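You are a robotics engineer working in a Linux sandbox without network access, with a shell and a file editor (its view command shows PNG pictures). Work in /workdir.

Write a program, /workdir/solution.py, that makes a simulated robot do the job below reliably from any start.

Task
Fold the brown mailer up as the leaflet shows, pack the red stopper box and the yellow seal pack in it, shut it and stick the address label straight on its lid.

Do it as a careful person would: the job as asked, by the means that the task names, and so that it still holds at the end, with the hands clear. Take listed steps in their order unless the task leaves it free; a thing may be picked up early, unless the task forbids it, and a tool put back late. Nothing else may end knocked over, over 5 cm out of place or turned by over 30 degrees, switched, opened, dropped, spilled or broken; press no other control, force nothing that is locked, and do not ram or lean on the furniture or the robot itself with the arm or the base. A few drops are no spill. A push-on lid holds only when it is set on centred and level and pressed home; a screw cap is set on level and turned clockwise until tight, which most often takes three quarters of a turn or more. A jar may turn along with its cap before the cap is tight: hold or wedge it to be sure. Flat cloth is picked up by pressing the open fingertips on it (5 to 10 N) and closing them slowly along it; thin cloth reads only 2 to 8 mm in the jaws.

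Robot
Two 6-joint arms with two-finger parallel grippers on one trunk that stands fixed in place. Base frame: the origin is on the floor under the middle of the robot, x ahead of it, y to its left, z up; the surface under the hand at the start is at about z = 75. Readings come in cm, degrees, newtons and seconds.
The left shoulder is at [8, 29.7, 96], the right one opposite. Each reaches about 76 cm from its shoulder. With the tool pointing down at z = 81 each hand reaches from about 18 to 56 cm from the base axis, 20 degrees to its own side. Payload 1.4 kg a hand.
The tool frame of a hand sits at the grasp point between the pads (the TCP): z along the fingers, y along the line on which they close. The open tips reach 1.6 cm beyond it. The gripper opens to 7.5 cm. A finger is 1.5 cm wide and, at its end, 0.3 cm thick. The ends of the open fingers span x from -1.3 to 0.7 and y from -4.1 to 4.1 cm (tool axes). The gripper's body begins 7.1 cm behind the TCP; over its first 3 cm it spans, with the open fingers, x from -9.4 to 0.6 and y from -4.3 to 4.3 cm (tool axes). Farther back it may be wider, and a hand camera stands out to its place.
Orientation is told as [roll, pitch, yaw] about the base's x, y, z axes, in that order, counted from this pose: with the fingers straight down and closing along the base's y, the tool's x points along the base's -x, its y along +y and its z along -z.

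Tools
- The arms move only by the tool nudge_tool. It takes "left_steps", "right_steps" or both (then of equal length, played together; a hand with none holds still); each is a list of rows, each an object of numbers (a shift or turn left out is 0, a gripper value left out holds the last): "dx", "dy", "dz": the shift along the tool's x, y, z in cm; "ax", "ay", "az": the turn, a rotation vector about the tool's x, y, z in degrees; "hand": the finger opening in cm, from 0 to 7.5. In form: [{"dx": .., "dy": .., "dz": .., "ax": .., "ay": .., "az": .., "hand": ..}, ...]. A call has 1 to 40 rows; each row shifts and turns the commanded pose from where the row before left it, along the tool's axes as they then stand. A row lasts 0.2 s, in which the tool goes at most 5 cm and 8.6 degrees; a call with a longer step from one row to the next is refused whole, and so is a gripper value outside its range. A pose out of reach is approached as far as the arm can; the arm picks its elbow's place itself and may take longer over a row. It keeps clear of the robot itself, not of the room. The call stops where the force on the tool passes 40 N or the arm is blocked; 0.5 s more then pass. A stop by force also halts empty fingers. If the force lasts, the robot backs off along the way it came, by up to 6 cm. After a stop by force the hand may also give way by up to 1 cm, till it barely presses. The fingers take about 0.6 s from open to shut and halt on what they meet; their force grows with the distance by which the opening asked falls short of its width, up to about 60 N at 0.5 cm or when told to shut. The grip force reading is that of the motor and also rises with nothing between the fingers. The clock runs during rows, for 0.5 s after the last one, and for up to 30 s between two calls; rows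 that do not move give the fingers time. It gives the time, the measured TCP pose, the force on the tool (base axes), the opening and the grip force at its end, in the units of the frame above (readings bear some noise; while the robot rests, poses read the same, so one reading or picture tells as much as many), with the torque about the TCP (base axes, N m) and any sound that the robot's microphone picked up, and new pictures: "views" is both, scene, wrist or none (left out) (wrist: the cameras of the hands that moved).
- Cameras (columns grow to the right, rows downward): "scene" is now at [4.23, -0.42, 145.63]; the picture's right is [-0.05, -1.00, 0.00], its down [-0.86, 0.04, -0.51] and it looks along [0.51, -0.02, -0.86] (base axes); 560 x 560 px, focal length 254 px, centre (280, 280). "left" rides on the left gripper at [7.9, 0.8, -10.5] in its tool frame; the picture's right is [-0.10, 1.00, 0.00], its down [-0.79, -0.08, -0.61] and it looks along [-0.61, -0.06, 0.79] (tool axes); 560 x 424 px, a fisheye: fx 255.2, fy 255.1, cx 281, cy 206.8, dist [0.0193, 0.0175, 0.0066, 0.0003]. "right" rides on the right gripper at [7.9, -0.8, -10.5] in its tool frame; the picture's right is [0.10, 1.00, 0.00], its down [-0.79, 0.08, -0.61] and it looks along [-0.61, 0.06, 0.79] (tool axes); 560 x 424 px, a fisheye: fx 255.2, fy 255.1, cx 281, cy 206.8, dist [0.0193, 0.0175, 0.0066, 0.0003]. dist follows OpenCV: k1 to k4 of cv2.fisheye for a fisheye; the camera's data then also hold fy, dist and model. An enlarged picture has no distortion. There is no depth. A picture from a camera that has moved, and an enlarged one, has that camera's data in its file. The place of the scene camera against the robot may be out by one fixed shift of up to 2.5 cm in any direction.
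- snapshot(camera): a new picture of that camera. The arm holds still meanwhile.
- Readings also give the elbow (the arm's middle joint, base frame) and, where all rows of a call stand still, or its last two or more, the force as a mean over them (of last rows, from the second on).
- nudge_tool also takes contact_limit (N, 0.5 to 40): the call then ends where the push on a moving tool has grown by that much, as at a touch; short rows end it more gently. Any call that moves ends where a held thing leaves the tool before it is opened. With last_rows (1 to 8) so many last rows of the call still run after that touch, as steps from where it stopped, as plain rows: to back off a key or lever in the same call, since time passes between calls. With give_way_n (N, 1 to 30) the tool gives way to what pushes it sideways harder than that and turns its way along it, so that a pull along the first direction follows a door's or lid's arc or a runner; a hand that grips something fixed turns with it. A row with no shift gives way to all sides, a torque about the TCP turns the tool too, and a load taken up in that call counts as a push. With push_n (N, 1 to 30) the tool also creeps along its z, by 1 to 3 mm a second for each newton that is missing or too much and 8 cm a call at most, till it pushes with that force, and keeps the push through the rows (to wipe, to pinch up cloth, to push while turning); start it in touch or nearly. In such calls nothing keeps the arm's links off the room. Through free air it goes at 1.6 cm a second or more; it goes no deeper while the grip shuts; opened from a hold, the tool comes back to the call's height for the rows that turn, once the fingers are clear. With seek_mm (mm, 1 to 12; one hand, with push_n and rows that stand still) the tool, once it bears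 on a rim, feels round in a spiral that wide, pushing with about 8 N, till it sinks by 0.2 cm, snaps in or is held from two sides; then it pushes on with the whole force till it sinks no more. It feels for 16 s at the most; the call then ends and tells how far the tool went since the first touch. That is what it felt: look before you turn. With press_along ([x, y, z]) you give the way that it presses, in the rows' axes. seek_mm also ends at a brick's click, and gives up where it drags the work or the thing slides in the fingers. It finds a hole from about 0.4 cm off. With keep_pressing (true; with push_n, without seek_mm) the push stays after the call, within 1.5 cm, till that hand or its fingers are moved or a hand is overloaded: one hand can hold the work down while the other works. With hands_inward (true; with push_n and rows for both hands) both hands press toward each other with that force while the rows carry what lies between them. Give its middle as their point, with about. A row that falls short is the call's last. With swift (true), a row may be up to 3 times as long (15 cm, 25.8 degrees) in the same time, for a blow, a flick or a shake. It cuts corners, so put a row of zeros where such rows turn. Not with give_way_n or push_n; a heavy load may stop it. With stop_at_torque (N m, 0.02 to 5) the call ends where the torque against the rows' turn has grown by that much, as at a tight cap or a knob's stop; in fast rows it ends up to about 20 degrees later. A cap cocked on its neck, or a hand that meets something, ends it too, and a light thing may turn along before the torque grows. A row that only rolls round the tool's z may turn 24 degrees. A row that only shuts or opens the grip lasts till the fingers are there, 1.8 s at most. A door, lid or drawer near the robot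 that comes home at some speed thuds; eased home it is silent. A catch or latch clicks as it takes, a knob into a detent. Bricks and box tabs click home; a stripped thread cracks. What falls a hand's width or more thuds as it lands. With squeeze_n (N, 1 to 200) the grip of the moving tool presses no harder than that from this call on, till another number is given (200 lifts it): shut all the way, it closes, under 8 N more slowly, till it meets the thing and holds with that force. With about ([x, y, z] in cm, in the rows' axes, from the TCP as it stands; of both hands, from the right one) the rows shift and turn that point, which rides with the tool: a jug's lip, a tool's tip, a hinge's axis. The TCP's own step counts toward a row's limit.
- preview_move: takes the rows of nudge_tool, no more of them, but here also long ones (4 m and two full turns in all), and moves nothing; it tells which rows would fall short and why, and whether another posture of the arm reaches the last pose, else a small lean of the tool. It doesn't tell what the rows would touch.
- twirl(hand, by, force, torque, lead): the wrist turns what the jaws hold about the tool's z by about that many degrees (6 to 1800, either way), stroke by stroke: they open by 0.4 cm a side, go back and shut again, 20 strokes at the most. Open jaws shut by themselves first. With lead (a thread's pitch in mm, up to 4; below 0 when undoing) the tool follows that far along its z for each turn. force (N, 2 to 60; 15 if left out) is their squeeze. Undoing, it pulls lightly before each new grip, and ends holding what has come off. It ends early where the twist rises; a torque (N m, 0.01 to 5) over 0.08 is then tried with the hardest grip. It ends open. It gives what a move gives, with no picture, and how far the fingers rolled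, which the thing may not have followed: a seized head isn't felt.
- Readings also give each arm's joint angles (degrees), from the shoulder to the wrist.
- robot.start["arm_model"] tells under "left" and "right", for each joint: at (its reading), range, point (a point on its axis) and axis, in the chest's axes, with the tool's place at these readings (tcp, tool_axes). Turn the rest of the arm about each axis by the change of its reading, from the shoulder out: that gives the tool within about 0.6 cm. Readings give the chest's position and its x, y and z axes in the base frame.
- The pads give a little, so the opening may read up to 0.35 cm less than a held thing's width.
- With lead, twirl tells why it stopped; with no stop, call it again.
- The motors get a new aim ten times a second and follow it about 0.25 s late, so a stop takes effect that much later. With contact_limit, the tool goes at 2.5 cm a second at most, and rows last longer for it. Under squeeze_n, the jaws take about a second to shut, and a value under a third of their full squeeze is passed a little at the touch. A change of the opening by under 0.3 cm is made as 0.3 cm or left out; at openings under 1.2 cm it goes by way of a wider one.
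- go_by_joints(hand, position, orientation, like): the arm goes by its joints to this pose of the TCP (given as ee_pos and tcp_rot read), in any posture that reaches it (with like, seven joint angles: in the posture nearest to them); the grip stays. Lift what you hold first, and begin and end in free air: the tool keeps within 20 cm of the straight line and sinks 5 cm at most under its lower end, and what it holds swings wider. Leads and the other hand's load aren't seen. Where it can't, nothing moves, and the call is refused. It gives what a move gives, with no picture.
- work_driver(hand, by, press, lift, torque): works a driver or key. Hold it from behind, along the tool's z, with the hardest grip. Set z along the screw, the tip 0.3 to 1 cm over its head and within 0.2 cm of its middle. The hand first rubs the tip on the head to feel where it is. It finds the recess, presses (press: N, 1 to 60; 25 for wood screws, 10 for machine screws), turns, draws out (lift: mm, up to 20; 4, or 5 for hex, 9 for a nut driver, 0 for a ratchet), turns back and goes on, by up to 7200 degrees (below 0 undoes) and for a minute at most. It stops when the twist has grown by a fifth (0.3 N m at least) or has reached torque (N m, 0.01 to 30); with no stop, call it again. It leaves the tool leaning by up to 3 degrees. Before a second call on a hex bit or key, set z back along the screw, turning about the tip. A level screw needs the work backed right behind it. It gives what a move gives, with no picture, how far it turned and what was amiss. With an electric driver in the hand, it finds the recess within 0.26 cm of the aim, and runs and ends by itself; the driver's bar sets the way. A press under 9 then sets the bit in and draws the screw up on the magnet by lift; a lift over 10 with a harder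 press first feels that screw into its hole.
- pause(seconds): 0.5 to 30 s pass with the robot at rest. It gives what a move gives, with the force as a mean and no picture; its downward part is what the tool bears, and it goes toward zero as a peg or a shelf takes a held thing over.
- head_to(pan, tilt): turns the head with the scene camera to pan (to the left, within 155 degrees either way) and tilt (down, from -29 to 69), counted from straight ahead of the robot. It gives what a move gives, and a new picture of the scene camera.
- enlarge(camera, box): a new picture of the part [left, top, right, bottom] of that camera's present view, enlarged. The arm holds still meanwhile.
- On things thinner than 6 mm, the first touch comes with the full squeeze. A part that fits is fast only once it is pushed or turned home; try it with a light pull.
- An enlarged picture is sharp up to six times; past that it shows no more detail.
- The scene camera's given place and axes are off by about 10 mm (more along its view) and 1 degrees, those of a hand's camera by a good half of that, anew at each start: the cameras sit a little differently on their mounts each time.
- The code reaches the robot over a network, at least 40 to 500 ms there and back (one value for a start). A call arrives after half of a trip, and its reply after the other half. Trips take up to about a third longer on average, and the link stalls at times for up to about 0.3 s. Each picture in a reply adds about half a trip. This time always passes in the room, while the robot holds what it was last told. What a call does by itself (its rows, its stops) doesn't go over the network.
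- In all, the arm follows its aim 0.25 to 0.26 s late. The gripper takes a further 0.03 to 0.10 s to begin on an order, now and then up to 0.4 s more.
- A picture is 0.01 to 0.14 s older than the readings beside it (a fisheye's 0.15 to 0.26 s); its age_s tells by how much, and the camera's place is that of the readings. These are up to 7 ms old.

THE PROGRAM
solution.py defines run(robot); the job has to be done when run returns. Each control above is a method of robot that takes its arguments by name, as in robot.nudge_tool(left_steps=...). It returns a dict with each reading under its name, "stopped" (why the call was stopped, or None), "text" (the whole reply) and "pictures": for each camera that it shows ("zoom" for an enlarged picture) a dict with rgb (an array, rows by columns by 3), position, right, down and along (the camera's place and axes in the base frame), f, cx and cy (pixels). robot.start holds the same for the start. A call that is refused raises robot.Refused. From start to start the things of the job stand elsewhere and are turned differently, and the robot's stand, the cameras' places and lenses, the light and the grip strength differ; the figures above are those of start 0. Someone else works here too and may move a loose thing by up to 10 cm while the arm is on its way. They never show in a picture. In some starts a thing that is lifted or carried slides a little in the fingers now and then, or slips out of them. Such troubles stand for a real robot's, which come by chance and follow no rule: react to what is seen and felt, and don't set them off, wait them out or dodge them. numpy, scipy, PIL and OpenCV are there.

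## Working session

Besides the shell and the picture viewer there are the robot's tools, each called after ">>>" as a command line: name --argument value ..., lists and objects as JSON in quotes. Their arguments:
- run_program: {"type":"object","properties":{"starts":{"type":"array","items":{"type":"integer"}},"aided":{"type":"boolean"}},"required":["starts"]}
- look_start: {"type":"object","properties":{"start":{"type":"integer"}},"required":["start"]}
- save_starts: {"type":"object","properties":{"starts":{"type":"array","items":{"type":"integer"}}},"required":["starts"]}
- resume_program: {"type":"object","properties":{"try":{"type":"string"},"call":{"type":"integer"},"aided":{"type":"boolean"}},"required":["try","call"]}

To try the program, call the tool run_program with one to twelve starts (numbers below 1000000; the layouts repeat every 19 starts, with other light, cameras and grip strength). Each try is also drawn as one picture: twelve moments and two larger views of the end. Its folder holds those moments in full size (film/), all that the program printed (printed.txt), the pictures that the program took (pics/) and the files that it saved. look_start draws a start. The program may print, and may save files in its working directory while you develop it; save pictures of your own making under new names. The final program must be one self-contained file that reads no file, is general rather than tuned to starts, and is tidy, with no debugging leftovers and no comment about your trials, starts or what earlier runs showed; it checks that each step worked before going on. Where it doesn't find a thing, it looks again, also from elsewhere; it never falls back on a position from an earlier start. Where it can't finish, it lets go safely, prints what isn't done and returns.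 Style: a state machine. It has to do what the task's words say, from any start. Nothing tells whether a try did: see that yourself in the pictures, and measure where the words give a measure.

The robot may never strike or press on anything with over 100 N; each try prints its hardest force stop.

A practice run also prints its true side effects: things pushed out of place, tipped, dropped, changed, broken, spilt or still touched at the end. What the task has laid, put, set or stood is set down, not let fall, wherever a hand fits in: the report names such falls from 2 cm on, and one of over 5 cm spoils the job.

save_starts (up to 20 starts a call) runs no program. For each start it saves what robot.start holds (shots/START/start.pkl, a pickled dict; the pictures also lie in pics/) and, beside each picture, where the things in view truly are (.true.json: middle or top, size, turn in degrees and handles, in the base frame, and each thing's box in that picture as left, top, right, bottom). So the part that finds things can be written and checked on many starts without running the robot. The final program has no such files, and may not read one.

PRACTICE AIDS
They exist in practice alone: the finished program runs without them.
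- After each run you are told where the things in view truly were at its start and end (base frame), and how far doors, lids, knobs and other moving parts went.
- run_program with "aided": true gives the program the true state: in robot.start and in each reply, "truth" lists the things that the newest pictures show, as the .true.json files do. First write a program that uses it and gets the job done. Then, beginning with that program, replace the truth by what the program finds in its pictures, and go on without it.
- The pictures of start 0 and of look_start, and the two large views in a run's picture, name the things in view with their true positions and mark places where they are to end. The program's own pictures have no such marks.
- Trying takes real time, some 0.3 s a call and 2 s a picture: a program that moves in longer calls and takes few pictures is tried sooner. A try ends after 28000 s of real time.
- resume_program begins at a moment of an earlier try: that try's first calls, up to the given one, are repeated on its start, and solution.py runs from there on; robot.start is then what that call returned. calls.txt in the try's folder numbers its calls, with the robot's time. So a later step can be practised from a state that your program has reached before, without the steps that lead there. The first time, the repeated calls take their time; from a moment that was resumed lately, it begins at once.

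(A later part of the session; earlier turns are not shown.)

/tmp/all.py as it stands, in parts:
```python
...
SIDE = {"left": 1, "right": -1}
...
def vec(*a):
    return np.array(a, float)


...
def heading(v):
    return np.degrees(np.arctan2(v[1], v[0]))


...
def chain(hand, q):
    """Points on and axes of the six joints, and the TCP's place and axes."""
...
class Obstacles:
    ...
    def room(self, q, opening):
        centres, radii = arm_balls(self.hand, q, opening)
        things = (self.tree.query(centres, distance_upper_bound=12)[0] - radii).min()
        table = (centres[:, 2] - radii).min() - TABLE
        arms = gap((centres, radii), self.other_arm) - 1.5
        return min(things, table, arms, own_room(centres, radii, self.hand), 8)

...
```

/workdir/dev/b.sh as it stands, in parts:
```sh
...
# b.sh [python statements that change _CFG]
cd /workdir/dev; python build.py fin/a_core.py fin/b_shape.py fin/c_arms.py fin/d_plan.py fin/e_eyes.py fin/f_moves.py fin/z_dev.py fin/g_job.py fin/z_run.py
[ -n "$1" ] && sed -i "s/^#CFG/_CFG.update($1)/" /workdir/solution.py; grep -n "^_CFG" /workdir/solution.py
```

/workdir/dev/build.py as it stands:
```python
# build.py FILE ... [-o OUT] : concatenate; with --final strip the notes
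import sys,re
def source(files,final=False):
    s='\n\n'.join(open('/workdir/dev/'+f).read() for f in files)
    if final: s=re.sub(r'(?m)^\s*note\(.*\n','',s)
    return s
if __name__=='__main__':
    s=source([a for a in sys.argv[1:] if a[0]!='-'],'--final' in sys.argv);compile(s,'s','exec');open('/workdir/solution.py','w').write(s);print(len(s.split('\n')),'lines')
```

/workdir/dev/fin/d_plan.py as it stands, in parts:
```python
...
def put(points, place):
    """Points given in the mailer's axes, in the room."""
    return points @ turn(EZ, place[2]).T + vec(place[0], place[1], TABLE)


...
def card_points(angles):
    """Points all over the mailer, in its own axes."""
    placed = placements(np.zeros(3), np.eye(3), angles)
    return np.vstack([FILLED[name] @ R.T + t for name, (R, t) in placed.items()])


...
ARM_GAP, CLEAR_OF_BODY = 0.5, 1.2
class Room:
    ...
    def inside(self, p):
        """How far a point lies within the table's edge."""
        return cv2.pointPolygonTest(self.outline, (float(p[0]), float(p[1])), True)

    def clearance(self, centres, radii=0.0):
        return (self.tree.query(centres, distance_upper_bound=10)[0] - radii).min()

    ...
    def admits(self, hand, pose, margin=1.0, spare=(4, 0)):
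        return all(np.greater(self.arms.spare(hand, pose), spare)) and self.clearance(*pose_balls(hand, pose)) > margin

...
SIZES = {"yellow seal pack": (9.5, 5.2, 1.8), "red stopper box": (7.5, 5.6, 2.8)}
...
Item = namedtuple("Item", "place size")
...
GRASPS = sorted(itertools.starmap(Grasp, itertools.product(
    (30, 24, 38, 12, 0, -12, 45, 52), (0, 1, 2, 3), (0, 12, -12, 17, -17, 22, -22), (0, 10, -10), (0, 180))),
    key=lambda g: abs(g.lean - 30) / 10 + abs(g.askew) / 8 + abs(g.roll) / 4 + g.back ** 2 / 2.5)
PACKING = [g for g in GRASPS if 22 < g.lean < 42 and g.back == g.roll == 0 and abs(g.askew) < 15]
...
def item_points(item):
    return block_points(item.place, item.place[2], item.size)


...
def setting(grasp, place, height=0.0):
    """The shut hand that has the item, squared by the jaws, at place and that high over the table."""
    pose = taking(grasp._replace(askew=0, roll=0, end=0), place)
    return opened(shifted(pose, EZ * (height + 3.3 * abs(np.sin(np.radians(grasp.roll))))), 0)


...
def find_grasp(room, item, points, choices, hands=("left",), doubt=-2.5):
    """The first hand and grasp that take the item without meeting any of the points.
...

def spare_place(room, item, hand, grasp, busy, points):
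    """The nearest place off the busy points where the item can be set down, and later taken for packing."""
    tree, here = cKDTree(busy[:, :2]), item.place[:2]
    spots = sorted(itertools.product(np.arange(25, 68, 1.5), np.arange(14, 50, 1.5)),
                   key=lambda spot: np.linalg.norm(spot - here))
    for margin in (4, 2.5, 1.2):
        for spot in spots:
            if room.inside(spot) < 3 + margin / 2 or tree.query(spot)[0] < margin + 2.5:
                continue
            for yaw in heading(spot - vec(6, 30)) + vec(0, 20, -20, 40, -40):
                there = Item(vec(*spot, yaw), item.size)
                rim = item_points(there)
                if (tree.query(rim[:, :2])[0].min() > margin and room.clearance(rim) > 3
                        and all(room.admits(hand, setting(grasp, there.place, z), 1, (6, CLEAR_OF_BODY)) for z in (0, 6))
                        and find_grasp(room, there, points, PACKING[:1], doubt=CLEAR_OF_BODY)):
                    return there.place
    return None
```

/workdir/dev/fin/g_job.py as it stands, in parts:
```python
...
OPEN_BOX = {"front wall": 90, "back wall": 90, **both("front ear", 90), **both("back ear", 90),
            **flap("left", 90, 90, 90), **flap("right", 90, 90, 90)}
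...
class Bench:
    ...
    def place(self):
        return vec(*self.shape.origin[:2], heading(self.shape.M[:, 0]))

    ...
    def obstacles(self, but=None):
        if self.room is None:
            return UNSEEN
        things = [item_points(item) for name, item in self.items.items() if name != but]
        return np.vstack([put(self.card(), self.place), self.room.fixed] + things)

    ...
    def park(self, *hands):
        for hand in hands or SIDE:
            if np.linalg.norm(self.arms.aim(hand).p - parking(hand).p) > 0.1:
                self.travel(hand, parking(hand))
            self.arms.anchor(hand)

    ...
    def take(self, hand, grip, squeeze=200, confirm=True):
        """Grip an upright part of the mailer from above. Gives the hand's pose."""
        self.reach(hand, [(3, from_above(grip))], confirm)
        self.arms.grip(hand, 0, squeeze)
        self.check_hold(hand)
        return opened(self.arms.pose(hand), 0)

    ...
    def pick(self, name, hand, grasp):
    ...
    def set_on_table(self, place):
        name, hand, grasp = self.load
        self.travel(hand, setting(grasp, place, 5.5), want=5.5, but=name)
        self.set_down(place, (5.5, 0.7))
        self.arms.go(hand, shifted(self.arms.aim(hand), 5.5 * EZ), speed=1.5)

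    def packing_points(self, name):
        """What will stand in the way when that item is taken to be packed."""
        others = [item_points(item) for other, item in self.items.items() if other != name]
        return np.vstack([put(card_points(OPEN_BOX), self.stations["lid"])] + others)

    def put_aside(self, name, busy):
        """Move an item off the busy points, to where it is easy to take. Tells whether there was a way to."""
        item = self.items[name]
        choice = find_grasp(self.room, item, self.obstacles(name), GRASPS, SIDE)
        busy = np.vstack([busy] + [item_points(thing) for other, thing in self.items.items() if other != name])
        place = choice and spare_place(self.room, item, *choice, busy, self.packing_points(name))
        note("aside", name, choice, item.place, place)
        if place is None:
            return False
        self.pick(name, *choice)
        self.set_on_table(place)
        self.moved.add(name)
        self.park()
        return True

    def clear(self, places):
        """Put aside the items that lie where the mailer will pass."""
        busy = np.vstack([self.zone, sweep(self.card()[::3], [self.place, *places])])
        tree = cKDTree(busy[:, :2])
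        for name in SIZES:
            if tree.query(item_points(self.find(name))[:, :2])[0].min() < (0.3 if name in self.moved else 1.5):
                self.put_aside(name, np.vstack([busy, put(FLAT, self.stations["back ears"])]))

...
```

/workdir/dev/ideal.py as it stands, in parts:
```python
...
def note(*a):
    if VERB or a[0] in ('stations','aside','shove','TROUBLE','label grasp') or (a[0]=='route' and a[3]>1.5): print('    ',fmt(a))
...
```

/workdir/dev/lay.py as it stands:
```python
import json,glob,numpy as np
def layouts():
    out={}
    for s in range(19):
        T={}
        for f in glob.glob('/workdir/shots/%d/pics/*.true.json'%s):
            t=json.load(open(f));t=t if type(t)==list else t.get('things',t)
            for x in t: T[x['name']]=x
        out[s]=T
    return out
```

```bash
cd /workdir/dev; cat fin/c_arms.py; cat fin/f_moves.py
```

```text
def parking(hand):
    return Pose(vec(22, 40 * SIDE[hand], 100), DOWN, 0)


def rows_through(poses):
    """The rows of nudge_tool that lead from the first of the poses through the others."""
    rows = []
    for a, b in zip(poses, poses[1:]):
        row = dict(zip(("dx", "dy", "dz", "ax", "ay", "az"), np.r_[(b.p - a.p) @ a.R, rotvec(a.R.T @ b.R)].tolist()))
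        rows.append(row if b.opening is None else {**row, "hand": float(b.opening)})
    return rows


def shortfalls(reply):
    """For each hand that the robot halted short of a row's end: the row, and the distance and angle missing."""
    found = {key.split()[0]: re.search(r"row (\d+).*?(?:short by ([\d.]+) cm and ([\d.]+)|$)", str(value))
             for key, value in reply.items() if "out of reach" in key}
    return {hand: (int(match[1]) - 1, vec(match[2] or 0, match[3] or 0)) for hand, match in found.items() if match}


class Arms:
    """The two arms. Poses are true ones: what the motors read is put right by skew and offset."""

    def __init__(self, robot):
        self.robot, self.now, self.clicks, self.unsure = robot, dict(robot.start), 0, set()
        self.skew = {hand: np.zeros(6) for hand in SIDE}
        self.offset = {hand: np.zeros(3) for hand in SIDE}
        self.told = {hand: self.reading(hand) for hand in SIDE}

    def call(self, name, **arguments):
        try:
            reply = getattr(self.robot, name)(**arguments)
        except self.robot.Refused as refusal:
            raise Trouble(f"the robot refused a call: {refusal}") from refusal
        self.now.update(reply)
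        self.clicks += "click" in str(reply.get("heard"))
        return reply

    def reading(self, hand):
        return Pose(np.array(self.now[hand + "_ee_pos"], float), from_rpy(self.now[hand + "_tcp_rot"]))

    def opening(self, hand):
        return self.now[hand + "_opening"]

    def as_true(self, hand, pose, sign=1):
        twist = from_rotvec(sign * self.skew[hand] @ joint_axes(hand, pose))
        return Pose(pose.p + sign * self.offset[hand], twist @ pose.R, pose.opening)

    def as_read(self, hand, pose):
        return self.as_true(hand, pose, -1)

    def pose(self, hand):
        """Where the hand is."""
        return self.as_true(hand, self.reading(hand))

    def aim(self, hand):
        """Where the hand was last told to be."""
        return opened(self.as_true(hand, self.told[hand]), None)

    def point(self, hand, offset):
        """Where a point that rides with the tool is now."""
        pose = self.pose(hand)
        return pose.p + pose.R @ offset

    def balls(self, hand):
        return pose_balls(hand, opened(self.pose(hand), self.opening(hand)))

    def cover(self):
        """Balls round all that the two arms may hide from a camera."""
        centres, radii = (np.concatenate(part) for part in zip(*map(self.balls, SIDE)))
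        return centres, radii + np.where(radii > 3, 1.1, 0.3)

    def spare(self, hand, pose):
        """How far the arm, with its hand at pose, is from its joints' limits and from the robot's body."""
        q, room = joints_for(hand, *self.as_read(hand, pose)[:2])
        return room, own_room(*arm_balls(hand, q, 4), hand) if room > 0 else -np.inf

    def may_descend(self, hand, pose):
        """Ask the robot whether it would let the hand come down to a pose that is near its body."""
        way = [self.as_read(hand, shifted(pose, shift)) for shift in ((6, 0, 10), (0, 0, 4.5), (-0.5, 0, -0.5))]
        start, goal = (joints_for(hand, p, R)[0] for p, R, _ in (self.told[hand], way[0]))
        way = [self.told[hand]] + [Pose(*chain(hand, q)[2:]) for q in np.linspace(start, goal, 8)[1:-1]] + way
        return "fall short" not in self.call("preview_move", **{hand + "_steps": rows_through(way)})["text"]

    def divide(self, ways, speed, spin):
        """Cut the ways into rows. Gives for each row the number of the pose that it heads for, and where it ends."""
        legs, ends, last = [], [], self.told
        for leg, poses in enumerate(zip(*ways.values())):
            goals = dict(zip(ways, poses))
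            count = max(1, int(np.ceil(np.max([apart(last[hand], goals[hand]) / (speed, spin) for hand in ways]))))
            legs += [leg] * count
            ends += [{hand: blend(last[hand], goals[hand], x, x) for hand in ways} for x in np.arange(1, count + 1) / count]
            last = goals
        return legs, ends

    def play(self, ways, speed, spin, options, misses=0):
        length = max(map(len, ways.values()))
        ways = {hand: way + way[-1:] * (length - len(way)) for hand, way in ways.items()}
        legs, ends = self.divide(ways, speed, spin)
        while ends:
            stops = [dict(self.told)] + ends[:40]
            rows = {hand + "_steps": rows_through([stop[hand] for stop in stops]) for hand in ways}
            reply = self.call("nudge_tool", **rows, **options)
            if reply["stopped"]:
                # A stop makes both hands' measured poses their commanded ones.
                meant, self.told = self.told, {hand: self.reading(hand) for hand in SIDE}
                self.unsure.update(SIDE)
                row = re.search(r"row (\d+).*left the tool", reply["stopped"])
                if not row:
                    raise Trouble(reply["stopped"])
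                leg = legs[np.clip(int(row[1]) - 1, 0, len(legs) - 1)]
                rest = {hand: ways[hand][leg:] if hand in ways else [opened(meant[hand], None)] for hand in SIDE}
                return self.play(rest, speed, spin, {}, misses)
            short = shortfalls(reply)
            if short:
                row = min(row for row, _ in short.values())
                self.told.update(stops[row + 1])
                rest = {hand: way[legs[row]:] for hand, way in ways.items()}
                for hand, (_, missing) in short.items():
                    start, end = stops[row][hand], stops[row + 1][hand]
                    self.told[hand] = blend(start, end, *np.maximum(1 - missing / (apart(start, end) + 1e-6), 0))
                    self.unsure.add(hand)
                if misses > 4:
                    raise Trouble("the way was out of reach")
                rest.update({hand: self.cut_short(hand, rest[hand]) for hand in short})
                return self.play(rest, speed, spin, options, misses + 1)
            self.told.update(stops[-1])
            legs, ends = legs[40:], ends[40:]

    def cut_short(self, hand, way):
        """The rest of a way whose first pose the hand has fallen short of, if it got near enough."""
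        missed = [np.allclose(pose.p, way[0].p) for pose in way]
        if (apart(self.told[hand], way[0]) > ((1.2, 8) if missed[-1] else (3.5, 15))).any():
            raise Trouble("a pose was out of reach")
        return [opened(self.told[hand], pose.opening) if skip else pose for pose, skip in zip(way, missed)]

    def move(self, ways, speed=3.0):
        """Take each hand through its poses, in rows of at most speed (cm)."""
        ways = {hand: [self.as_read(hand, pose) for pose in way] for hand, way in ways.items()}
        self.play(ways, speed, min(7, 2 + 2.5 * speed), {})

    def go(self, hand, *way, speed=3.0):
        self.move({hand: way}, speed)

    def grip(self, hand, opening, squeeze=200):
        """Move the fingers only."""
        self.play({hand: [opened(self.told[hand], opening)]}, 1, 1, {"squeeze_n": squeeze})

    def anchor(self, hand):
        """After a stop, give the arm its pose anew in the base frame, so that it is known again."""
        if hand in self.unsure:
            pose = self.told[hand]
            rpy = Rotation.from_matrix(pose.R @ DOWN).as_euler("xyz", degrees=True)
            self.call("go_by_joints", hand=hand, position=pose.p.tolist(), orientation=rpy.tolist(),
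                      like=list(self.now[hand + "_joint angles"]))
            note("anchored", hand, self.reading(hand).p - pose.p)
            self.unsure.discard(hand)

    def settle(self, hand, p, rounds=3):
        """Make up for the soft joints until the TCP stands at p. Gives by how much the aim lies off p."""
        for _ in range(rounds):
            error = p - self.pose(hand).p
            size = np.linalg.norm(error)
            if size < 0.25:
                break
            self.go(hand, shifted(self.aim(hand), 0.9 * error * min(1, 3 / size)), speed=0.6)
        return self.aim(hand).p - p

    def way_to(self, hand, pose, points, want=3.0):
        """Poses that lead through free air to pose, clear of the points and of the other arm."""
        goal, room = joints_for(hand, pose.p, pose.R)
        if room < -6:
            raise Trouble(f"the {hand} hand cannot reach its place")
        start = joints_for(hand, *self.aim(hand)[:2])[0]
        opening = max(self.opening(hand) if pose.opening is None else pose.opening, 0)
        route, tight = Obstacles(hand, points, self.balls(OTHER[hand])).route(start, goal, opening, want)
        note("route", hand, len(route), round(tight, 1)) if tight > 0.3 or len(route) > 2 else 0
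        way = []
        for a, b in zip(route, route[1:]):
            for count in itertools.count(max(1, int(np.abs(b - a).max() / 6))):
                leg = [Pose(*chain(hand, q)[2:], pose.opening) for q in np.linspace(a, b, count + 1)]
                if all((apart(m, n) < (2.95, 6.8)).all() for m, n in zip(leg, leg[1:])):
                    break
            way += leg[1:]
        return way[:-1] + [pose]
# A stroke is a speed (cm a row) and the poses that a hand passes at that speed.
CREASE = 1.6
EAR = 8.5
HINGE = vec(6.25, 0, 7.2)
LID, TUCK = 12.0, 6.56
SEATS = {"yellow seal pack": -3.3, "red stopper box": 3.1}
POSTURES = (((38, 8, 10), (0, 30, 15)), ((33, 12, 10), (-60, 0, 0)), ((40, 10, 12), (90, 25, 0)),
            ((36, 10, 10), (0, 0, 22)), ((30, 4, 12), (0, 20, 0)))


def poses_of(strokes):
    return [pose for _, way in strokes for pose in way]


def arc(radius, angle, behind=0.0):
    """A point on a panel raised by angle, or that far behind its face: how far along the table, and how high."""
    a = np.radians(angle)
    return vec(radius * np.cos(a) + behind * np.sin(a), radius * np.sin(a) - behind * np.cos(a))


def hold_down(side, spot, lean, force, height=1.5):
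    """The shut fingertips press on the flat card."""
    above, near, on = (side.tip((*spot, z), lean) for z in (9, height, CARD))
    return [(3, [above, near]), (0.6, [on, side.tip((*spot, CARD), lean, force=(0, 0, -force))])]


def peg_shove(hand, pair, start, goal):
    """One of two fingertips that stand in notches of the flat blank and take it along over the table."""
    mine, other = pair if hand == "left" else pair[::-1]

    def peg(place, out=0.0, height=0.0, squeeze=0.0, down=0.0, toward=None):
        spot = peg_spot(mine, place, out)
        force = squeeze * unit(peg_spot(other, place, out) - spot) - down * EZ
        if toward is not None:
            force += 2.2 * unit(peg_spot(mine, toward) - spot + 1e-6)
        return pushing(hand, peg_pose(hand, spot + EZ * height), force, spot + EZ * height)

    places = between(start, goal)
    return [(2, [peg(start, 2.5, 5), peg(start, 2.5, 1.3)]),
            (0.6, [peg(start, 2.5, down=5), peg(start, squeeze=3.5, down=5)]),
            (1.2, [peg(b, squeeze=1, down=5.5, toward=2 * b - a) for a, b in zip(places, places[1:])]),
            (1.5, [peg(goal, 1, down=1), peg(goal, 1.5, 2), peg(goal, 1.5, 7)])]


def ear_hold(side, lean):
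    return hold_down(side, (EAR, 5.5), (0, 15, lean), 15)


def ear_lift(side, lean, drag=5.0):
    """The outer fingertip comes along the table against a back ear's edge and drags it up."""
    def finger(w, z, out=7, force=None):
        return side.tip((EAR, w, z), (0, out, lean), 7.5, 1, force)

    rising = [finger(*arc(5.6, a) + (9.48, 0.3), 7 - 0.6 * a, (0, *arc(-drag, a, -1))) for a in range(7, 43, 7)]
    return [(3, [finger(16.4, 9), finger(16.4, 1.3)]),
            (0.5, [finger(16.4, 0, force=(0, 0, -3)), finger(15.1, 0, force=(0, -drag, -3))]),
            (0.6, rising),
            (3, [finger(15.2, 5, -15), finger(17, 6), side.tip((EAR, 17.3, 4), (0, 35, lean))])]


def ear_fold(side, lean):
    """The shut fingertips go under a lifted back ear and lay it over flat, so that it springs back upright."""
    def tip(w, z, out=35, force=None):
        return side.tip((EAR, w, z), (0, out, lean), force=force)

    over = [tip(*arc(4.2, a, 0.3) + (9.48, 0.12), 35 - max(0, a - 110) / 2, (0, *arc(0, a, -1.5)))
            for a in range(20, 171, 15)]
    return [(3, [tip(17.3, 4), tip(16.6, 1.2)]),
            (1, [tip(16, 0.3), tip(13.7, 0.4), *over, *[tip(5.5, 0.8, 5, (0, 0, -3))] * 3]),
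            (1.5, [tip(6, 3, 5), tip(9, 5, 10), tip(11, 9, 10)])]


def ear_grip(side, lean=25, wall=0):
    """The hand round an upright back ear, with the back wall at that angle."""
    u, z = arc(4.2, wall, -4.0)
    return Pose(side.at(6.15 + u, 9.48, z + 0.12), side.tool(0, 0, lean), 0)


def wall_grip(side):
    """The hand round a finished side wall."""
    return side.tip((0, 9.5, 3), (0, 0, 32))


def from_above(pose):
    return [opened(shifted(pose, 6 * EZ), 4), opened(pose, 4)]


def nose_up(side, pose):
    """Where a hand that holds a back ear has lifted the front wall off the table."""
    return swung(pose, side.at(13, 0, 0), turn(side.M @ EY, 12))


def wall_finger(side, u, z, force=None):
    return side.tip((u, 2, z), (90, 0, 45, 20), 7.5, -1, force)


def wall_scoop(side):
    return [(3, [wall_finger(side, -15, 7)]),
            (1, [wall_finger(side, u, z) for u, z in ((-13.5, 1.5), (-11, 1.5), (-9.1, 1.7))])]


def wall_prop(side):
    """The finger under the front wall's edge stands its ground while the base is pressed down."""
    return [wall_finger(side, -9.1, 1.7, force) for force in ((0.7, 0, 1), (2.6, 0, 4.3))]


def front_hold(side):
    return hold_down(side, (-1.5, 5), (25, 25, 8), 18, 2.5)


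def base_hold(side):
    return hold_down(side, (3, 2.5), (25, 20, 8), 20)


def wall_push(side, angle, radius=5.5, force=CREASE * 19 / 5.5, gap=0.0):
    """The near finger on the outer face of the front wall, which stands at angle."""
    (u, z), (fu, fz) = arc(radius, angle, gap + 0.3 + 1.2 * max(0, 1 - angle / 75)), arc(0, angle, -force)
    return wall_finger(side, -6.15 - u, z + 0.12, (-fu, 0, fz))


def wall_start(side):
    """The finger under the front wall gives its crease a first bend."""
    return [(1, [wall_push(side, angle) for angle in (35, 48, 60, 75, 85, 85, 85)]),
            (1.5, [wall_push(side, angle, force=0) for angle in (60, 42)] + [wall_push(side, 36, force=0, gap=1)])]


def wall_fold(side, start, again=False):
    """The near finger lays the front wall over from start, presses it and lets it spring back."""
    over = [wall_push(side, angle) for angle in range(45, 136, 15) if angle > start]
    away = [wall_finger(side, u, z) for u, z in ((-2, 3), (-5, 5.5), (-8, 8))]
    return [(1, [wall_push(side, start, force=0, gap=1.5)] + over),
            (0.6, [wall_push(side, 162, 6, 25)] * 26 if again else [wall_push(side, 160, 6, 20)] * 12),
            (1.5, away + [side.tip((-8, 10, 13), (90, 20, 10), 7.5, -1)])]


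def front_ear_fold(side, start):
    """The fingers gather a front ear from start, lay it against the front wall and bring it back square."""
    def pinch(angle, opening=0, radius=3.7, ahead=0, z=3.8):
        pose = side.tip((ahead - 6.15, 9.48 + radius, z), (-90, 0, 0), opening)
        return swung(pose, side.at(-6.15, 9.48, 0), turn(EZ, -side.sign * angle))

    gather = ((6, 2.8, -1.4), (4.5, 3, -1), (3, 3.3, -0.5), (1.5, 3.6, 0), (0, 3.7, 0), (0, 3.7, 0))
    back = [pinch(angle) for angle in (145, 125, 105, 77, 88)]
    return [(3, [pinch(start, 7.5, 2.7, -1.8, 10), pinch(start, 7.5, 2.7, -1.8)]),
            (1, [pinch(start, *step) for step in gather]),
            (1, [pinch(angle) for angle in np.linspace(start, 161, 11)] + [pinch(161)] * 3),
            (1.5, back + [pinch(88, 3), pinch(88, 3, z=9)])]


def back_wall_at(side, grip, start, angle, down=6.0, slide=0.0):
    """The hand that took a back ear with the wall at start, once it has the wall at angle and the base held down."""
    hinge = side.at(6.15 + slide, 9.48, 0.12)
    pose = swung(shifted(grip, side.along(slide, 0, 0)), hinge, turn(side.M @ -EY, angle - start))
    lever = CREASE * 19 * min(1, angle / 14) / down
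    return pushing(side.hand, pose, side.along(1.5 * (slide > 0), 0, -down), hinge - side.along(lever, 0, 0))


def leaned(side, pose, angle):
    """Where a hand that holds the mailer has lifted its other side by angle."""
    return swung(pose, side.at(0, 9.8, 0), turn(side.M @ EX, -side.sign * angle))


def side_scoop(side):
    above, down, under = (side.tip((-0.5, w, z), (0, 40, 15)) for w, z in ((27, 8), (26, 2.5), (22.4, 3)))
    return [(3, [above]), (1.5, [down, under])]


def side_roll(side):
    """The inner finger raises a side flap and turns it over the ears while the outer one keeps the wall upright."""
    rising = ((19.7, 7.4, 42, 2, 0.7, 0.7), (15.8, 10.5, 45, 5, 1.3, 0), (12, 11.3, 45, 6.7, 1.5, -0.5),
              (8.7, 11, 45, 6.7, 1.7, -1))
    way = [side.tip((-0.5, w, z), (0, out, 32), opening, -1, (0, -inward, up)) for w, z, out, opening, inward, up in rising]
    way += [side.tip((-0.5, 10, z), (0, out, 32), opening, 1, (0, -4, -2))
            for z, out, opening in ((5.2, 45, 6.7), (5, 27, 6.1), (4.4, 8, 5.4))]
    return [(1, way)]


def side_clinch(side):
    """The fingers slide down both faces of the rolled wall and shut on it, low down."""
    down = [side.tip((u, 10, z), (0, 0, back), opening, 1, (0, -2, -3))
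            for u, z, back, opening in ((-0.5, 3, 32, 4.8), (1.5, 1.7, 38, 4.6))]
    closing = [side.tip((1.5, 10, 1.9), (0, 0, 38), opening, 1) for opening in (3.5, 2.5, 1.5)]
    return [(0.8, down), (0.5, closing + [side.tip((1.5, 9.5, 1.9), (0, 0, 38))])]


def palm(side, force, opening=0, z=1.2):
    """The gripper's body presses on the top of a side wall."""
    pose = side.tip((1.5, 9.5, z), (0, 0, 38), opening)
    return pushing(side.hand, pose, -force * EZ, pose.p + pose.R @ vec(0.6, 0, -7.1))


def packing_way(grasp, place, v):
    """Poses that bring an item from the left of the open box over its wall, past the lid's wing, to above its seat."""
    return [setting(grasp, vec(*put(vec(u, across, 0), place)[:2], place[2]), height)
            for u, across, height in ((-1.5, 24, 10.7), (-2.6, 20, 10.7), (-2.6, v, 10.7), (0.4, v, 9.2))]


def slant(angle):
    """The direction that leans from the upright toward the robot by angle, in the mailer's axes."""
    return vec(-np.sin(np.radians(angle)), 0, np.cos(np.radians(angle)))


def wing_grip(side, wing, lid, opening=0, down=0.0, askew=0):
    """The hand round a wing that is folded by wing, with the lid lowered by lid."""
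    pose = swung(side.tip((6.25, 12.7, 15), (90, 27, 0), opening), side.at(6.25, 11.7, 0), turn(EZ, side.sign * askew))
    pose = swung(pose, side.at(6.25, 8.7, 0), turn(EZ, side.sign * wing))
    pose = swung(pose, side.at(*HINGE), turn(side.M @ EY, -lid))
    if not down:
        return pose
    return pushing(side.hand, pose, -down * EZ, side.at(6.25 - min(1, lid / 14) * CREASE * 8.7 / down, 8.7, 7.2))


def wing_fold(side, wing, lid):
    """A hand takes its wing, folds it in and lowers the lid with it."""
    around = wing_grip(side, wing, lid, 7, askew=20)
    gather = [wing_grip(side, wing + 20 * share, lid, opening, askew=20 - 20 * share)
              for share, opening in ((0, 5), (0.3, 3), (0.6, 1.5), (1, 0), (1, 0))]
    return [(3, [backed(around, 6), around]),
            (3, gather),
            (1.2, [wing_grip(side, angle, 0, down=1.5) for angle in np.linspace(wing + 20, 95, 7)]),
            (1.0, [wing_grip(side, 95, angle, down=2.5) for angle in np.linspace(0, 49, 6)])]


LID_TOUCH = vec(0.4, 0, 1.6)


def on_lid(side, lid, force=0.0, gap=0.0):
    """The shut fingertips on the lid's outer face, pushing it down."""
    point = side.at(*HINGE + 8.5 * slant(lid) + (0.15 + gap) * slant(lid - 90) + 2 * EY)
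    R = side.tool(0, 40, 0)
    push = force * (slant(lid + 90) - 0.35 * min(1, (90 - lid) / 30) * slant(lid))
    return pushing(side.hand, Pose(point - R @ LID_TOUCH, R, 0), side.along(*push), point)


def bracing(side, push=None, back=0.0, up=0.0):
    """The side of the shut fingers lies behind and on the lid's hinge, against what the other hand pushes."""
    point, R = side.at(6.4 + back, 2, 7.3 + up), side.tool(30, 45, 3)
    pose = Pose(point - R @ vec(0.6, -0.7 * side.sign, -1.4), R, 0)
    return pose if push is None else pushing(side.hand, pose, side.along(-push, 0, -5), point)


def brace(side):
    return [(1.5, [bracing(side, None, 1, 5), bracing(side, None, 1.5, 0.5)]), (0.6, [bracing(side), bracing(side, 1.5)])]


def on_tuck(lid, tuck, along, gap=0.0):
    """A point on the tuck flap, or that far off its outer face, in the mailer's axes."""
    return HINGE + LID * slant(lid) + along * slant(lid + tuck) - gap * slant(lid + tuck + 90)


def tuck_start(side, lid, tuck):
    """The fingers take the tuck flap from the side and give its crease a first bend."""
    def pinch(lid, tuck, opening=0, force=0.0):
        along, out = side.along(*slant(lid + tuck)), side.along(0, 1, 0)
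        R = axes(-0.26 * out - 0.97 * along, 0.97 * out - 0.26 * along)
        p = side.at(*on_tuck(lid, tuck, 5.2) + 3 * EY)
        return pushing(side.hand, Pose(p, R, opening), side.along(*-force * slant(135)), p)

    bend = [pinch(lid + (45 - lid) * x, tuck + (36 - tuck) * x, force=1.5 * min(1, 2 * x)) for x in np.linspace(0, 1, 5)]
    return [(3, [backed(pinch(lid, tuck, 4), 6), pinch(lid, tuck, 4)]),
            (3, [pinch(lid, tuck)] * 4),
            (0.6, bend),
            (1.5, [pinch(45, 18), pinch(45, 18, 2), backed(pinch(45, 18, 2), 6)])]


def tuck_fold(side, lid, tuck):
    """The slanted edge of the shut fingers folds the tuck flap by its free edge, and so leaves the lid where it is."""
    def blade(lid, tuck, gap=0.0, lid_moment=0, share=0):
        lean = max(0, lid + tuck - 118)
        point = side.at(*on_tuck(lid, tuck, TUCK) + gap * slant(45 + lean) + EY)
        R = side.tool(0, 20, lean)
        across, a = 26 * share / TUCK, np.radians(max(tuck, 1))
        inward = np.clip((across * (TUCK + LID * np.cos(a)) - lid_moment) / (LID * np.sin(a)), 0, 14)
        force = across * slant(lid + tuck + 90) - inward * slant(lid + tuck)
        return pushing(side.hand, Pose(point - R @ vec(-2.6, 0, -0.4), R, 0), side.along(*force), point)

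    steps = ((47, 22, 12, 0.35), (48, 32, 15, 0.8), (49, 42, 15, 1), (48, 55, 12, 1), (46, 70, 10, 1), (45, 85, 5, 1),
             (44, 100, 5, 1), (44, 103, 5, 1), (44, 103, 5, 1))
    return [(3, [blade(lid, tuck, 3), blade(lid, tuck, 0.5)]),
            (0.6, [blade(a, t, 0, moment, share) for a, t, moment, share in steps if t > tuck]),
            (1.5, [blade(45, 80), blade(45, 60), blade(45, 45), blade(45, 45, 2)])]


TUCKED, TUCK_PUSH = 118, 5.35


def near_finger(side, point, lean, opening, force=(0, 0, 0), finger=-1):
    return side.tip(point - 1.5 * EY, (90, 0, lean, 25), opening, finger, force)


def tuck_spot(lid, tuck=TUCKED, gap=0.0):
    return on_tuck(lid, tuck, 4.3, 0.15 + gap)


def tuck_under(side, lid, tuck, goal):
    """The near finger pushes the tuck flap under the lid, which it brings to goal."""
    way = []
    for x in np.linspace(0, 1, 6):
        bent = tuck + (TUCKED - tuck) * x
        force = TUCK_PUSH * x * slant(goal + bent + 90) - 2 * np.sqrt(np.sin(3.14 * x)) * slant(goal + bent)
        way.append(near_finger(side, tuck_spot(lid + (goal - lid) * x, bent), 18 + 14 * x, 5.6, force))
    return [(3, [near_finger(side, tuck_spot(lid, tuck, gap), 18, 5.6) for gap in (4, 1)]), (0.6, way)]


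def lid_home(side, start):
    """The far finger presses the lid down from start."""
    def far(lid, radius, lean, opening, force):
        point = HINGE + radius * slant(lid) + 0.15 * slant(lid - 90)
        return near_finger(side, point, lean, opening, force * slant(lid + 90) * (0.5, 1, 1), 1)

    return [(0.5, [far(start + 1, 8, 30, 5, 6), far(start + 2, 8, 18, 6, 6), far(start + 4, 8.3, 10, 7.5, 6)]),
            (0.6, [far(80, 8.6, 8, 7.5, 7), far(90, 9, 5, 7.5, 8)] + [far(90, 9, 5, 7.5, 15)] * 5)]


Held = namedtuple("Held", "axes tip")


def label_pinch(label, azimuth, pitch, bite=2.1):
    """The hand round the label's free end, and how it then has the label: its axes in the tool's, and the fingertips."""
    M = turn(EZ, label[2])
    ahead = turn(EZ, azimuth) @ M[:, 0]
    level = axes(ahead, np.cross(EZ, ahead))
    R, tip = turn(level[:, 0], pitch) @ level, vec(bite - LABEL[0] / 2, -azimuth / 25, 0)
    return Pose(put(tip + EZ * FEEDER[2], label) - R @ TIP, R, 0), Held(level.T @ M, tip)


def label_take(label, pinch):
    ahead, along = unit(pinch.R[:, 2] * (1, 1, 0)), turn(EZ, label[2]) @ EX
    return [(3, [opened(shifted(pinch, -distance * ahead), 4.5) for distance in (4.5, 3)]),
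            (1, [opened(pinch, 4.5)]),
            (0.5, [shifted(pinch, 2 * EZ - along)]),
            (1, [shifted(pinch, 6 * EZ - along)])]


def label_over(place, held, pitch, share, lift, opening=0):
    """The hand that has the label over the lid, far end down by pitch, with that share of its length drawn out."""
    length = LABEL[0] / 2 - held.tip[0]
    tip = put(vec(LABEL[0] / 2 - share * length, held.tip[1] - 1.75, 7.5 + lift * length), place)
    R = turn(EZ, place[2]) @ turn(EY, pitch) @ held.axes.T
    return Pose(tip - R @ TIP, R, opening)


def label_shown(place, held):
    """Where the scene camera has the label in view, with the lid behind it."""
    return label_over(place, held, 22, 1.1, 0.8)


def label_lay(place, held):
    """The label's far end meets the lid first, and the rest is rolled onto it."""
    def at(share, lift, opening=0):
        return label_over(place, held, 35, share, lift, opening)

    return [(1.5, [at(0.82, 0.85)]),
            (0.5, [at(0.82, 0.57), at(0.93, 0.35), at(0.986, 0.14)]),
            (0.5, [at(0.986, 0.18, 1.3)] * 3 + [at(1.39, 0.18, 1.3)]),
            (3, [at(1.53, 1.1, 1.3)])]


def dab(side, u, v, force=6):
    """The shut fingertips press on a spot of the shut lid."""
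    near, on = (side.tip((u, v, z), (70, 35, 5)) for z in (8.75, 7.5))
    return [near, on, side.tip((u, v, 7.5), (70, 35, 5), force=(0, 0, -force))]


def sides(place):
    return Side.of("left", place), Side.of("right", place)


def back_ear_needs(hand, lean, place):
    side, other = Side.of(hand, place), Side.of(OTHER[hand], place)
    return [Need(hand, poses_of(ear_lift(side, lean) + ear_fold(side, lean)), poses_of(ear_hold(other, lean))),
            Need(hand, from_above(ear_grip(side)))]


def both_ears_needs(place):
    return [need for hand in SIDE for need in back_ear_needs(hand, 4, place)]


FRONT_WALL_WAYS = list(itertools.product(("right", "left"), (25, 35)))


def wall_fold_needs(hand, place):
    side, other = Side.of(hand, place), Side.of(OTHER[hand], place)
    return [Need(hand, poses_of(wall_fold(side, 36)), poses_of(base_hold(other)))]


def front_wall_needs(hand, lean, place):
    side, other = Side.of(hand, place), Side.of(OTHER[hand], place)
    grip = ear_grip(other, lean)
    return [Need(hand, poses_of(wall_scoop(side)), from_above(grip) + [nose_up(other, grip)]),
            Need(hand, poses_of(wall_start(side)), poses_of(front_hold(other))), *wall_fold_needs(hand, place)]


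def front_ears_needs(place):
    left, right = sides(place)
    grip = ear_grip(left, -2)
    return [Need("left", poses_of(front_ear_fold(left, 10))[::3], from_above(ear_grip(right, 8))),
            Need("right", poses_of(front_ear_fold(right, 10))[::3], from_above(grip)),
            Need("right", from_above(ear_grip(right, 5, 37)), [back_wall_at(left, grip, 0, 38)])]


def side_needs(hand, grip, tilt, place):
    side, other = Side.of(hand, place), Side.of(OTHER[hand], place)
    return [Need(hand, poses_of(side_scoop(side)), [leaned(other, grip, tilt)]),
            Need(hand, poses_of(side_roll(side) + side_clinch(side)) + [palm(side, 14)], [grip])]


def left_side_needs(place):
    right = Side.of("right", place)
    return side_needs("left", back_wall_at(right, ear_grip(right, 5, 37), 37, 88, 4), 15, place)


def right_side_needs(place):
    return side_needs("right", wall_grip(Side.of("left", place)), 20, place)


def lid_needs(place):
    left, right = sides(place)
    closing = tuck_start(right, 45, 0) + tuck_fold(right, 45, 12) + tuck_under(right, 44, 50, 44) + lid_home(right, 67)
    return [Need("left", poses_of(wing_fold(left, 0, 0))[::2] + [on_lid(left, lid, 4) for lid in (47, 66)]),
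            Need("right", poses_of(wing_fold(right, 0, 0))[::2]),
            Need("right", poses_of(closing)[::3], poses_of(brace(left))),
            Need("left", [pose for v in SEATS.values() for pose in packing_way(PACKING[0], place, v)[1:]]),
            Need("right", poses_of(label_lay(place, label_pinch(place, 35, 20)[1])), dab(left, 2, -0.5))]
```

```bash
cd /workdir/dev; python - <<'E'
import re
p='fin/d_plan.py';s=open(p).read()
i=s.index('def spare_place(')
s=s[:i]+'''def spare_places(room, item, hand, grasp, busy, points):
    """Places off the busy points where the item can be set down and later taken for packing, roomy and near ones first."""
    tree, here = cKDTree(busy[:, :2]), item.place[:2]
    spots = sorted(itertools.product(np.arange(25, 68, 1.5), np.arange(14, 50, 1.5)),
                   key=lambda spot: np.linalg.norm(spot - here))
    for margin, spot in itertools.product((4, 2.5, 1.2), spots):
        if room.inside(spot) < 3 + margin / 2 or tree.query(spot)[0] < margin + 2.5:
            continue
        for yaw in heading(spot - vec(6, 30)) + vec(0, 20, -20, 40, -40):
            there = Item(vec(*spot, yaw), item.size)
            rim = item_points(there)
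            if (tree.query(rim[:, :2])[0].min() > margin and room.clearance(rim) > 3
                    and all(room.admits(hand, setting(grasp, there.place, z), 1, (6, CLEAR_OF_BODY)) for z in (0, 6))
                    and find_grasp(room, there, points, PACKING[:1], doubt=CLEAR_OF_BODY)):
                yield there
                break


def spare_place(room, item, other, choice, busy, box):
    """A spare place for the item, if possible one that leaves another for the other item."""
    def leaves_room(there):
        taken = item_points(there)
        return any(spare_places(room, other, "left", PACKING[0], np.vstack([busy, taken]), np.vstack([box, taken])))

    taken = item_points(other)
    places = spare_places(room, item, *choice, np.vstack([busy, taken]), np.vstack([box, taken]))
    first = next(places, None)
    return first and next(filter(leaves_room, itertools.chain([first], itertools.islice(places, 40))), first)
'''
open(p,'w').write(s)
p='fin/g_job.py';s=open(p).read()
i=s.index('    def packing_points');j=s.index('    def clear(')
s=s[:i]+'''    def put_aside(self, name, busy):
        """Move an item off the busy points, to where it is easy to take. Tells whether there was a way to."""
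        item, other = (self.items[key] for key in sorted(SIZES, key=lambda key: key != name))
        choice = find_grasp(self.room, item, self.obstacles(name), GRASPS, SIDE)
        box = put(card_points(OPEN_BOX), self.stations["lid"])
        there = choice and spare_place(self.room, item, other, choice, busy, box)
        note("aside", name, choice, item.place, there and there.place)
        if not there:
            return False
        self.pick(name, *choice)
        self.set_on_table(there.place)
        self.moved.add(name)
        self.park()
        return True

'''+s[j:]
open(p,'w').write(s)
E
(python ideal.py 10 12 5 18 0 1 2 3 4 > /tmp/i1.txt 2>&1 & python ideal.py 6 7 8 9 11 13 14 15 16 17 > /tmp/i2.txt 2>&1; wait); cat /tmp/i1.txt /tmp/i2.txt | grep -v stations | sed 's/Grasp(lean=//;s/ seal pack//;s/ stopper box//' | cut -c1-200
```

```text
== layout 10
     plan 1.5s
     aside yellow ('left', 30, back=0, askew=0, roll=0, end=0)) [43.4,25.2,5.0] [62.5,24.5,-5.6]
     aside red ('left', 30, back=0, askew=0, roll=0, end=0)) [47.5,13.5,-29.0] [52.0,29.0,-41.2]
     scoop right ('right', 25)
     label grasp 35 20 (6, 0.3)
Done. The label lies 0 degrees off straight.
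     t 890 calls 271 cpu 14 fixedr stick_label/take_label 0.0; fixedr stick_label/take_label/grip -0.2
== layout 12
     plan 1.5s
     shove (('wing', -1), ('wing', 1)) [43.5,7.0,-122.1]
     aside yellow ('left', 30, back=0, askew=17, roll=0, end=0)) [62.0,17.2,-81.0] [62.5,24.5,-5.6]
     aside red ('left', 30, back=0, askew=0, roll=0, end=0)) [39.8,24.2,-13.0] [50.5,30.5,0.6]
     shove (('front', 1), ('wing', -1)) [35.0,2.0,0.0]
     scoop right ('right', 25)
     label grasp 35 20 (6, 0.3)
Done. The label lies 0 degrees off straight.
     t 964 calls 288 cpu 18 fixedr stick_label/take_label/grip 0.2; fixedr stick_label/take_label 0.4
== layout 5
     plan 1.5s
     aside yellow ('left', 30, back=0, askew=0, roll=0, end=0)) [35.5,28.3,17.0] [50.5,33.5,-35.5]
     aside red ('left', 30, back=0, askew=0, roll=0, end=0)) [47.2,12.9,-14.0] [61.0,24.5,-5.7]
     scoop right ('right', 25)
     label grasp 35 20 (6, 0.3)
Done. The label lies 0 degrees off straight.
     t 887 calls 271 cpu 13 fixedr stick_label/take_label/grip -0.0; fixedr stick_label/take_label 0.2
== layout 18
     plan 1.3s
     shove (('back', 1), ('front', -1)) [35.0,2.0,0.0]
     aside yellow ('left', 30, back=0, askew=0, roll=0, end=0)) [47.1,26.1,-67.0] [50.5,33.5,-35.5]
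     aside red ('left', 30, back=0, askew=0, roll=0, end=0)) [58.0,17.6,12.0] [61.0,24.5,-5.7]
     scoop right ('right', 25)
     label grasp 35 20 (6, 0.3)
Done. The label lies 0 degrees off straight.
     t 892 calls 270 cpu 12 fixedr stick_label/take_label 0.1; fixedr stick_label/take_label/grip -0.2
== layout 0
     plan 1.8s
     scoop right ('right', 25)
     label grasp 42 35 (6, 0.3)
Done. The label lies 0 degrees off straight.
     t 817 calls 242 cpu 12 fixedr stick_label/take_label/grip 0.2; fixedr stick_label/take_label 0.5
== layout 1
     plan 1.5s
     shove (('back', 1), ('front', -1)) [35.0,2.0,0.0]
     scoop left ('left', 25)
     label grasp 35 20 (6, 0.3)
Done. The label lies 0 degrees off straight.
     t 855 calls 250 cpu 12 fixedr stick_label/take_label 0.1; fixedr stick_label/take_label/grip -0.3
== layout 2
     plan 2.2s
     aside yellow ('left', 30, back=0, askew=0, roll=0, end=0)) [39.1,32.8,-15.0] [35.5,36.5,12.4]
     scoop right ('right', 25)
     preview -2.6
     preview -2.2
     preview -2.6
     preview -2.0
     preview -1.5
     preview -1.2
     aside red ('left', 24, back=0, askew=-17, roll=0, end=0)) [23.8,29.3,-47.0] [29.5,26.0,-49.7]
     label grasp 35 28 (6, 0.3)
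Done. The label lies 0 degrees off straight.
     t 915 calls 281 cpu 12 fixedr stick_label/take_label/grip 0.3; fixedr stick_label/take_label 0.5
== layout 3
     plan 1.2s
     shove (('front', 1), ('back', -1)) [35.0,2.0,0.0]
     aside red ('left', 30, back=0, askew=0, roll=0, end=0)) [55.6,21.3,11.0] [61.0,26.0,-24.2]
     scoop right ('right', 25)
     label grasp 35 20 (6, 0.3)
Done. The label lies 0 degrees off straight.
     t 882 calls 260 cpu 10 Jl park/travel 0.9; fixedr stick_label/take_label 0.2; fixedr stick_label/take_label/grip -0.1
== layout 4
     plan 1.2s
     scoop right ('right', 25)
     label grasp 35 20 (6, 0.3)
Done. The label lies 0 degrees off straight.
     t 846 calls 251 cpu 11 fixedr stick_label/take_label 0.1; fixedr stick_label/take_label/grip -0.2
== layout 6
     plan 10.9s
     preview -1.1
     aside red ('left', 30, back=0, askew=0, roll=0, end=0)) [20.7,21.5,-82.0] [28.0,38.0,60.0]
     scoop left ('left', 25)
Trouble in fold_front_ears: the right hand cannot reach its place
     TROUBLE the right hand cannot reach its place
Trouble in fold_front_ears: the right hand cannot reach its place
     TROUBLE the right hand cannot reach its place
Trouble in fold_front_ears: the right hand cannot reach its place
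     TROUBLE the right hand cannot reach its place
Trouble in fold_front_ears: the right hand cannot reach its place
     TROUBLE the right hand cannot reach its place
Trouble in fold_front_ears: the right hand cannot reach its place
     TROUBLE the right hand cannot reach its place
Trouble in fold_front_ears: the right hand cannot reach its place
     TROUBLE the right hand cannot reach its place
Trouble in fold_front_ears: the right hand cannot reach its place
     TROUBLE the right hand cannot reach its place
Not done: the front ears; the back and left walls; the right wall; packing; shutting the lid; the label
     t 343 calls 80 cpu 14 bodyl fold_back_ears/clear/put_aside -2.3
== layout 7
     plan 1.1s
     aside red ('left', 30, back=0, askew=0, roll=0, end=0)) [31.4,26.4,-50.0] [50.5,33.5,-35.5]
     scoop right ('right', 25)
     aside yellow ('left', 38, back=0, askew=-22, roll=0, end=0)) [64.3,23.8,73.0] [64.0,24.5,-5.4]
     label grasp 35 20 (6, 0.3)
Done. The label lies 0 degrees off straight.
     t 871 calls 262 cpu 11 fixedr stick_label/take_label 0.3; fixedr stick_label/take_label/grip 0.1
== layout 8
     plan 1.3s
     shove (('back', 1), ('front', -1)) [35.0,2.0,0.0]
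     aside red ('left', 30, back=0, askew=0, roll=0, end=0)) [46.4,30.1,-48.0] [47.5,35.0,-33.1]
     scoop right ('right', 25)
     label grasp 42 20 (6, 0.3)
Done. The label lies 0 degrees off straight.
     t 871 calls 260 cpu 10 fixedr stick_label/take_label -0.3; fixedr stick_label/take_label/grip -0.1
== layout 9
     plan 1.3s
     aside red ('left', 30, back=0, askew=0, roll=0, end=0)) [49.5,30.2,-14.0] [50.5,33.5,-35.5]
     scoop right ('right', 25)
     aside yellow ('left', 52, back=0, askew=0, roll=0, end=0)) [71.4,25.8,-42.0] [67.0,26.0,-3.8]
     label grasp 35 20 (6, 0.3)
Done. The label lies 0 degrees off straight.
     t 866 calls 262 cpu 12 fixedr stick_label/take_label 0.1; fixedr stick_label/take_label/grip -0.1
== layout 11
     plan 2.5s
     aside yellow ('left', 30, back=0, askew=0, roll=0, end=0)) [51.8,33.5,13.0] [53.5,35.0,-34.0]
     scoop right ('right', 25)
     aside red ('left', 45, back=1, askew=-12, roll=0, end=0)) [69.1,27.0,55.0] [67.0,27.5,-2.3]
     label grasp 35 28 (6, 0.3)
Done. The label lies 0 degrees off straight.
     t 900 calls 272 cpu 12 fixedr stick_label/take_label 0.1; fixedr stick_label/take_label/grip -0.3
== layout 13
     plan 24.8s
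     scoop left ('left', 25)
     preview -2.1
     label grasp 35 20 (6, 0.3)
Done. The label lies 0 degrees off straight.
     t 849 calls 254 cpu 34 card raise_front_wall/start_front_wall 0.9; card raise_front_wall 0.9; card fold_front_ears 0.9; card fold_front_ears/haul_by_ear/haul 0.9; fixedr stick_label/take_label 0.
== layout 14
     plan 5.7s
     aside yellow ('left', 30, back=0, askew=0, roll=0, end=0)) [49.7,22.2,-68.0] [58.0,24.5,-6.0]
     aside red ('left', 30, back=0, askew=0, roll=0, end=0)) [35.9,31.1,-17.0] [34.0,35.0,30.1]
     scoop right ('right', 25)
     label grasp 42 20 (6, 0.3)
Done. The label lies 0 degrees off straight.
     t 849 calls 262 cpu 15 fixedr stick_label/take_label 0.3; fixedr stick_label/take_label/grip 0.2
== layout 15
     plan 11.6s
     shove (('back', 1), ('front', -1)) [35.0,4.0,5.0]
     aside yellow ('left', 30, back=0, askew=0, roll=0, end=0)) [50.8,46.7,-82.0] [49.0,47.0,21.6]
     scoop right ('right', 25)
     label grasp 35 35 (6, 0.3)
Done. The label lies 0 degrees off straight.
     t 903 calls 269 cpu 25 fixedr stick_label/take_label 0.2; fixedr stick_label/take_label/grip -0.1
== layout 16
     plan 1.6s
     shove (('wing', 1), ('wing', -1)) [35.0,2.0,0.0]
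     aside red ('left', 30, back=0, askew=0, roll=0, end=0)) [47.7,32.6,-5.0] [47.5,35.0,-33.1]
     scoop right ('right', 25)
     label grasp 42 20 (6, 0.3)
Done. The label lies 0 degrees off straight.
     t 873 calls 260 cpu 12 fixedr stick_label/take_label 0.4; fixedr stick_label/take_label/grip 0.1
== layout 17
     plan 0.9s
     aside yellow ('left', 52, back=2, askew=22, roll=0, end=0)) [75.7,12.2,-44.0] [67.0,24.5,-5.2]
     aside red ('left', 30, back=0, askew=0, roll=0, end=0)) [53.2,23.1,5.0] [53.5,32.0,-17.6]
     scoop right ('right', 25)
     label grasp 35 20 (6, 0.3)
Done. The label lies 0 degrees off straight.
     t 892 calls 271 cpu 9 fixedr stick_label/take_label -0.0; fixedr stick_label/take_label/grip -0.2
```

```bash
cd /workdir/dev; python ideal.py 6 -v 2>&1 | head -30 | cut -c1-200; grep -A1 "layout 13\|layout 15\|layout 14\|layout 1$" /tmp/i1.txt /tmp/i2.txt | grep stations
```

```text
== layout 6
     == survey 1 t 0
     route left 4 0
     route left 4 0
     route right 4 0
     route right 4 0
     stations [31.0,4.0,-5.0] [40.0,5.0,0.0] [38.0,2.0,5.0] [44.0,6.0,0.0] [39.0,3.0,5.0] [44.0,6.0,-5.0]
     plan 14.0s
     == fold_back_ears 1 t 43.0
     == fold_back_ears 2 t 92.2
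     preview -1.1
     aside red stopper box ('left', Grasp(lean=30, back=0, askew=0, roll=0, end=0)) [20.7,21.5,-82.0] [28.0,38.0,60.0]
     route left 4 0
     route left 3 0
     == fold_back_ears 3 t 148.8
     == fold_back_ears 4 t 200.2
     == raise_front_wall 1 t 208.4
     scoop left ('left', 25)
     == raise_front_wall 2 t 296.8
     == fold_front_ears 1 t 296.8
Trouble in fold_front_ears: the right hand cannot reach its place
     TROUBLE the right hand cannot reach its place
     == fold_front_ears 2 t 296.8
Trouble in fold_front_ears: the right hand cannot reach its place
     TROUBLE the right hand cannot reach its place
     == fold_front_ears 3 t 296.8
Trouble in fold_front_ears: the right hand cannot reach its place
     TROUBLE the right hand cannot reach its place
     == fold_front_ears 4 t 296.8
Trouble in fold_front_ears: the right hand cannot reach its place
/tmp/i1.txt-     stations [35.0,2.0,0.0] [42.0,3.0,0.0] [37.0,0.0,0.0] [44.0,6.0,0.0] [40.0,0.0,0.0] [44.0,6.0,0.0]
/tmp/i2.txt-     stations [30.0,4.0,-10.0] [39.0,6.0,-5.0] [37.0,3.0,5.0] [44.0,6.0,0.0] [37.0,3.0,5.0] [41.0,6.0,-5.0]
/tmp/i2.txt-     stations [33.0,2.0,-5.0] [42.0,2.0,0.0] [37.0,0.0,0.0] [44.0,6.0,0.0] [40.0,0.0,0.0] [43.0,6.0,0.0]
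/tmp/i2.txt-     stations [35.0,4.0,5.0] [40.0,8.0,10.0] [36.0,3.0,5.0] [44.0,6.0,0.0] [37.0,6.0,5.0] [46.0,14.0,5.0]
```

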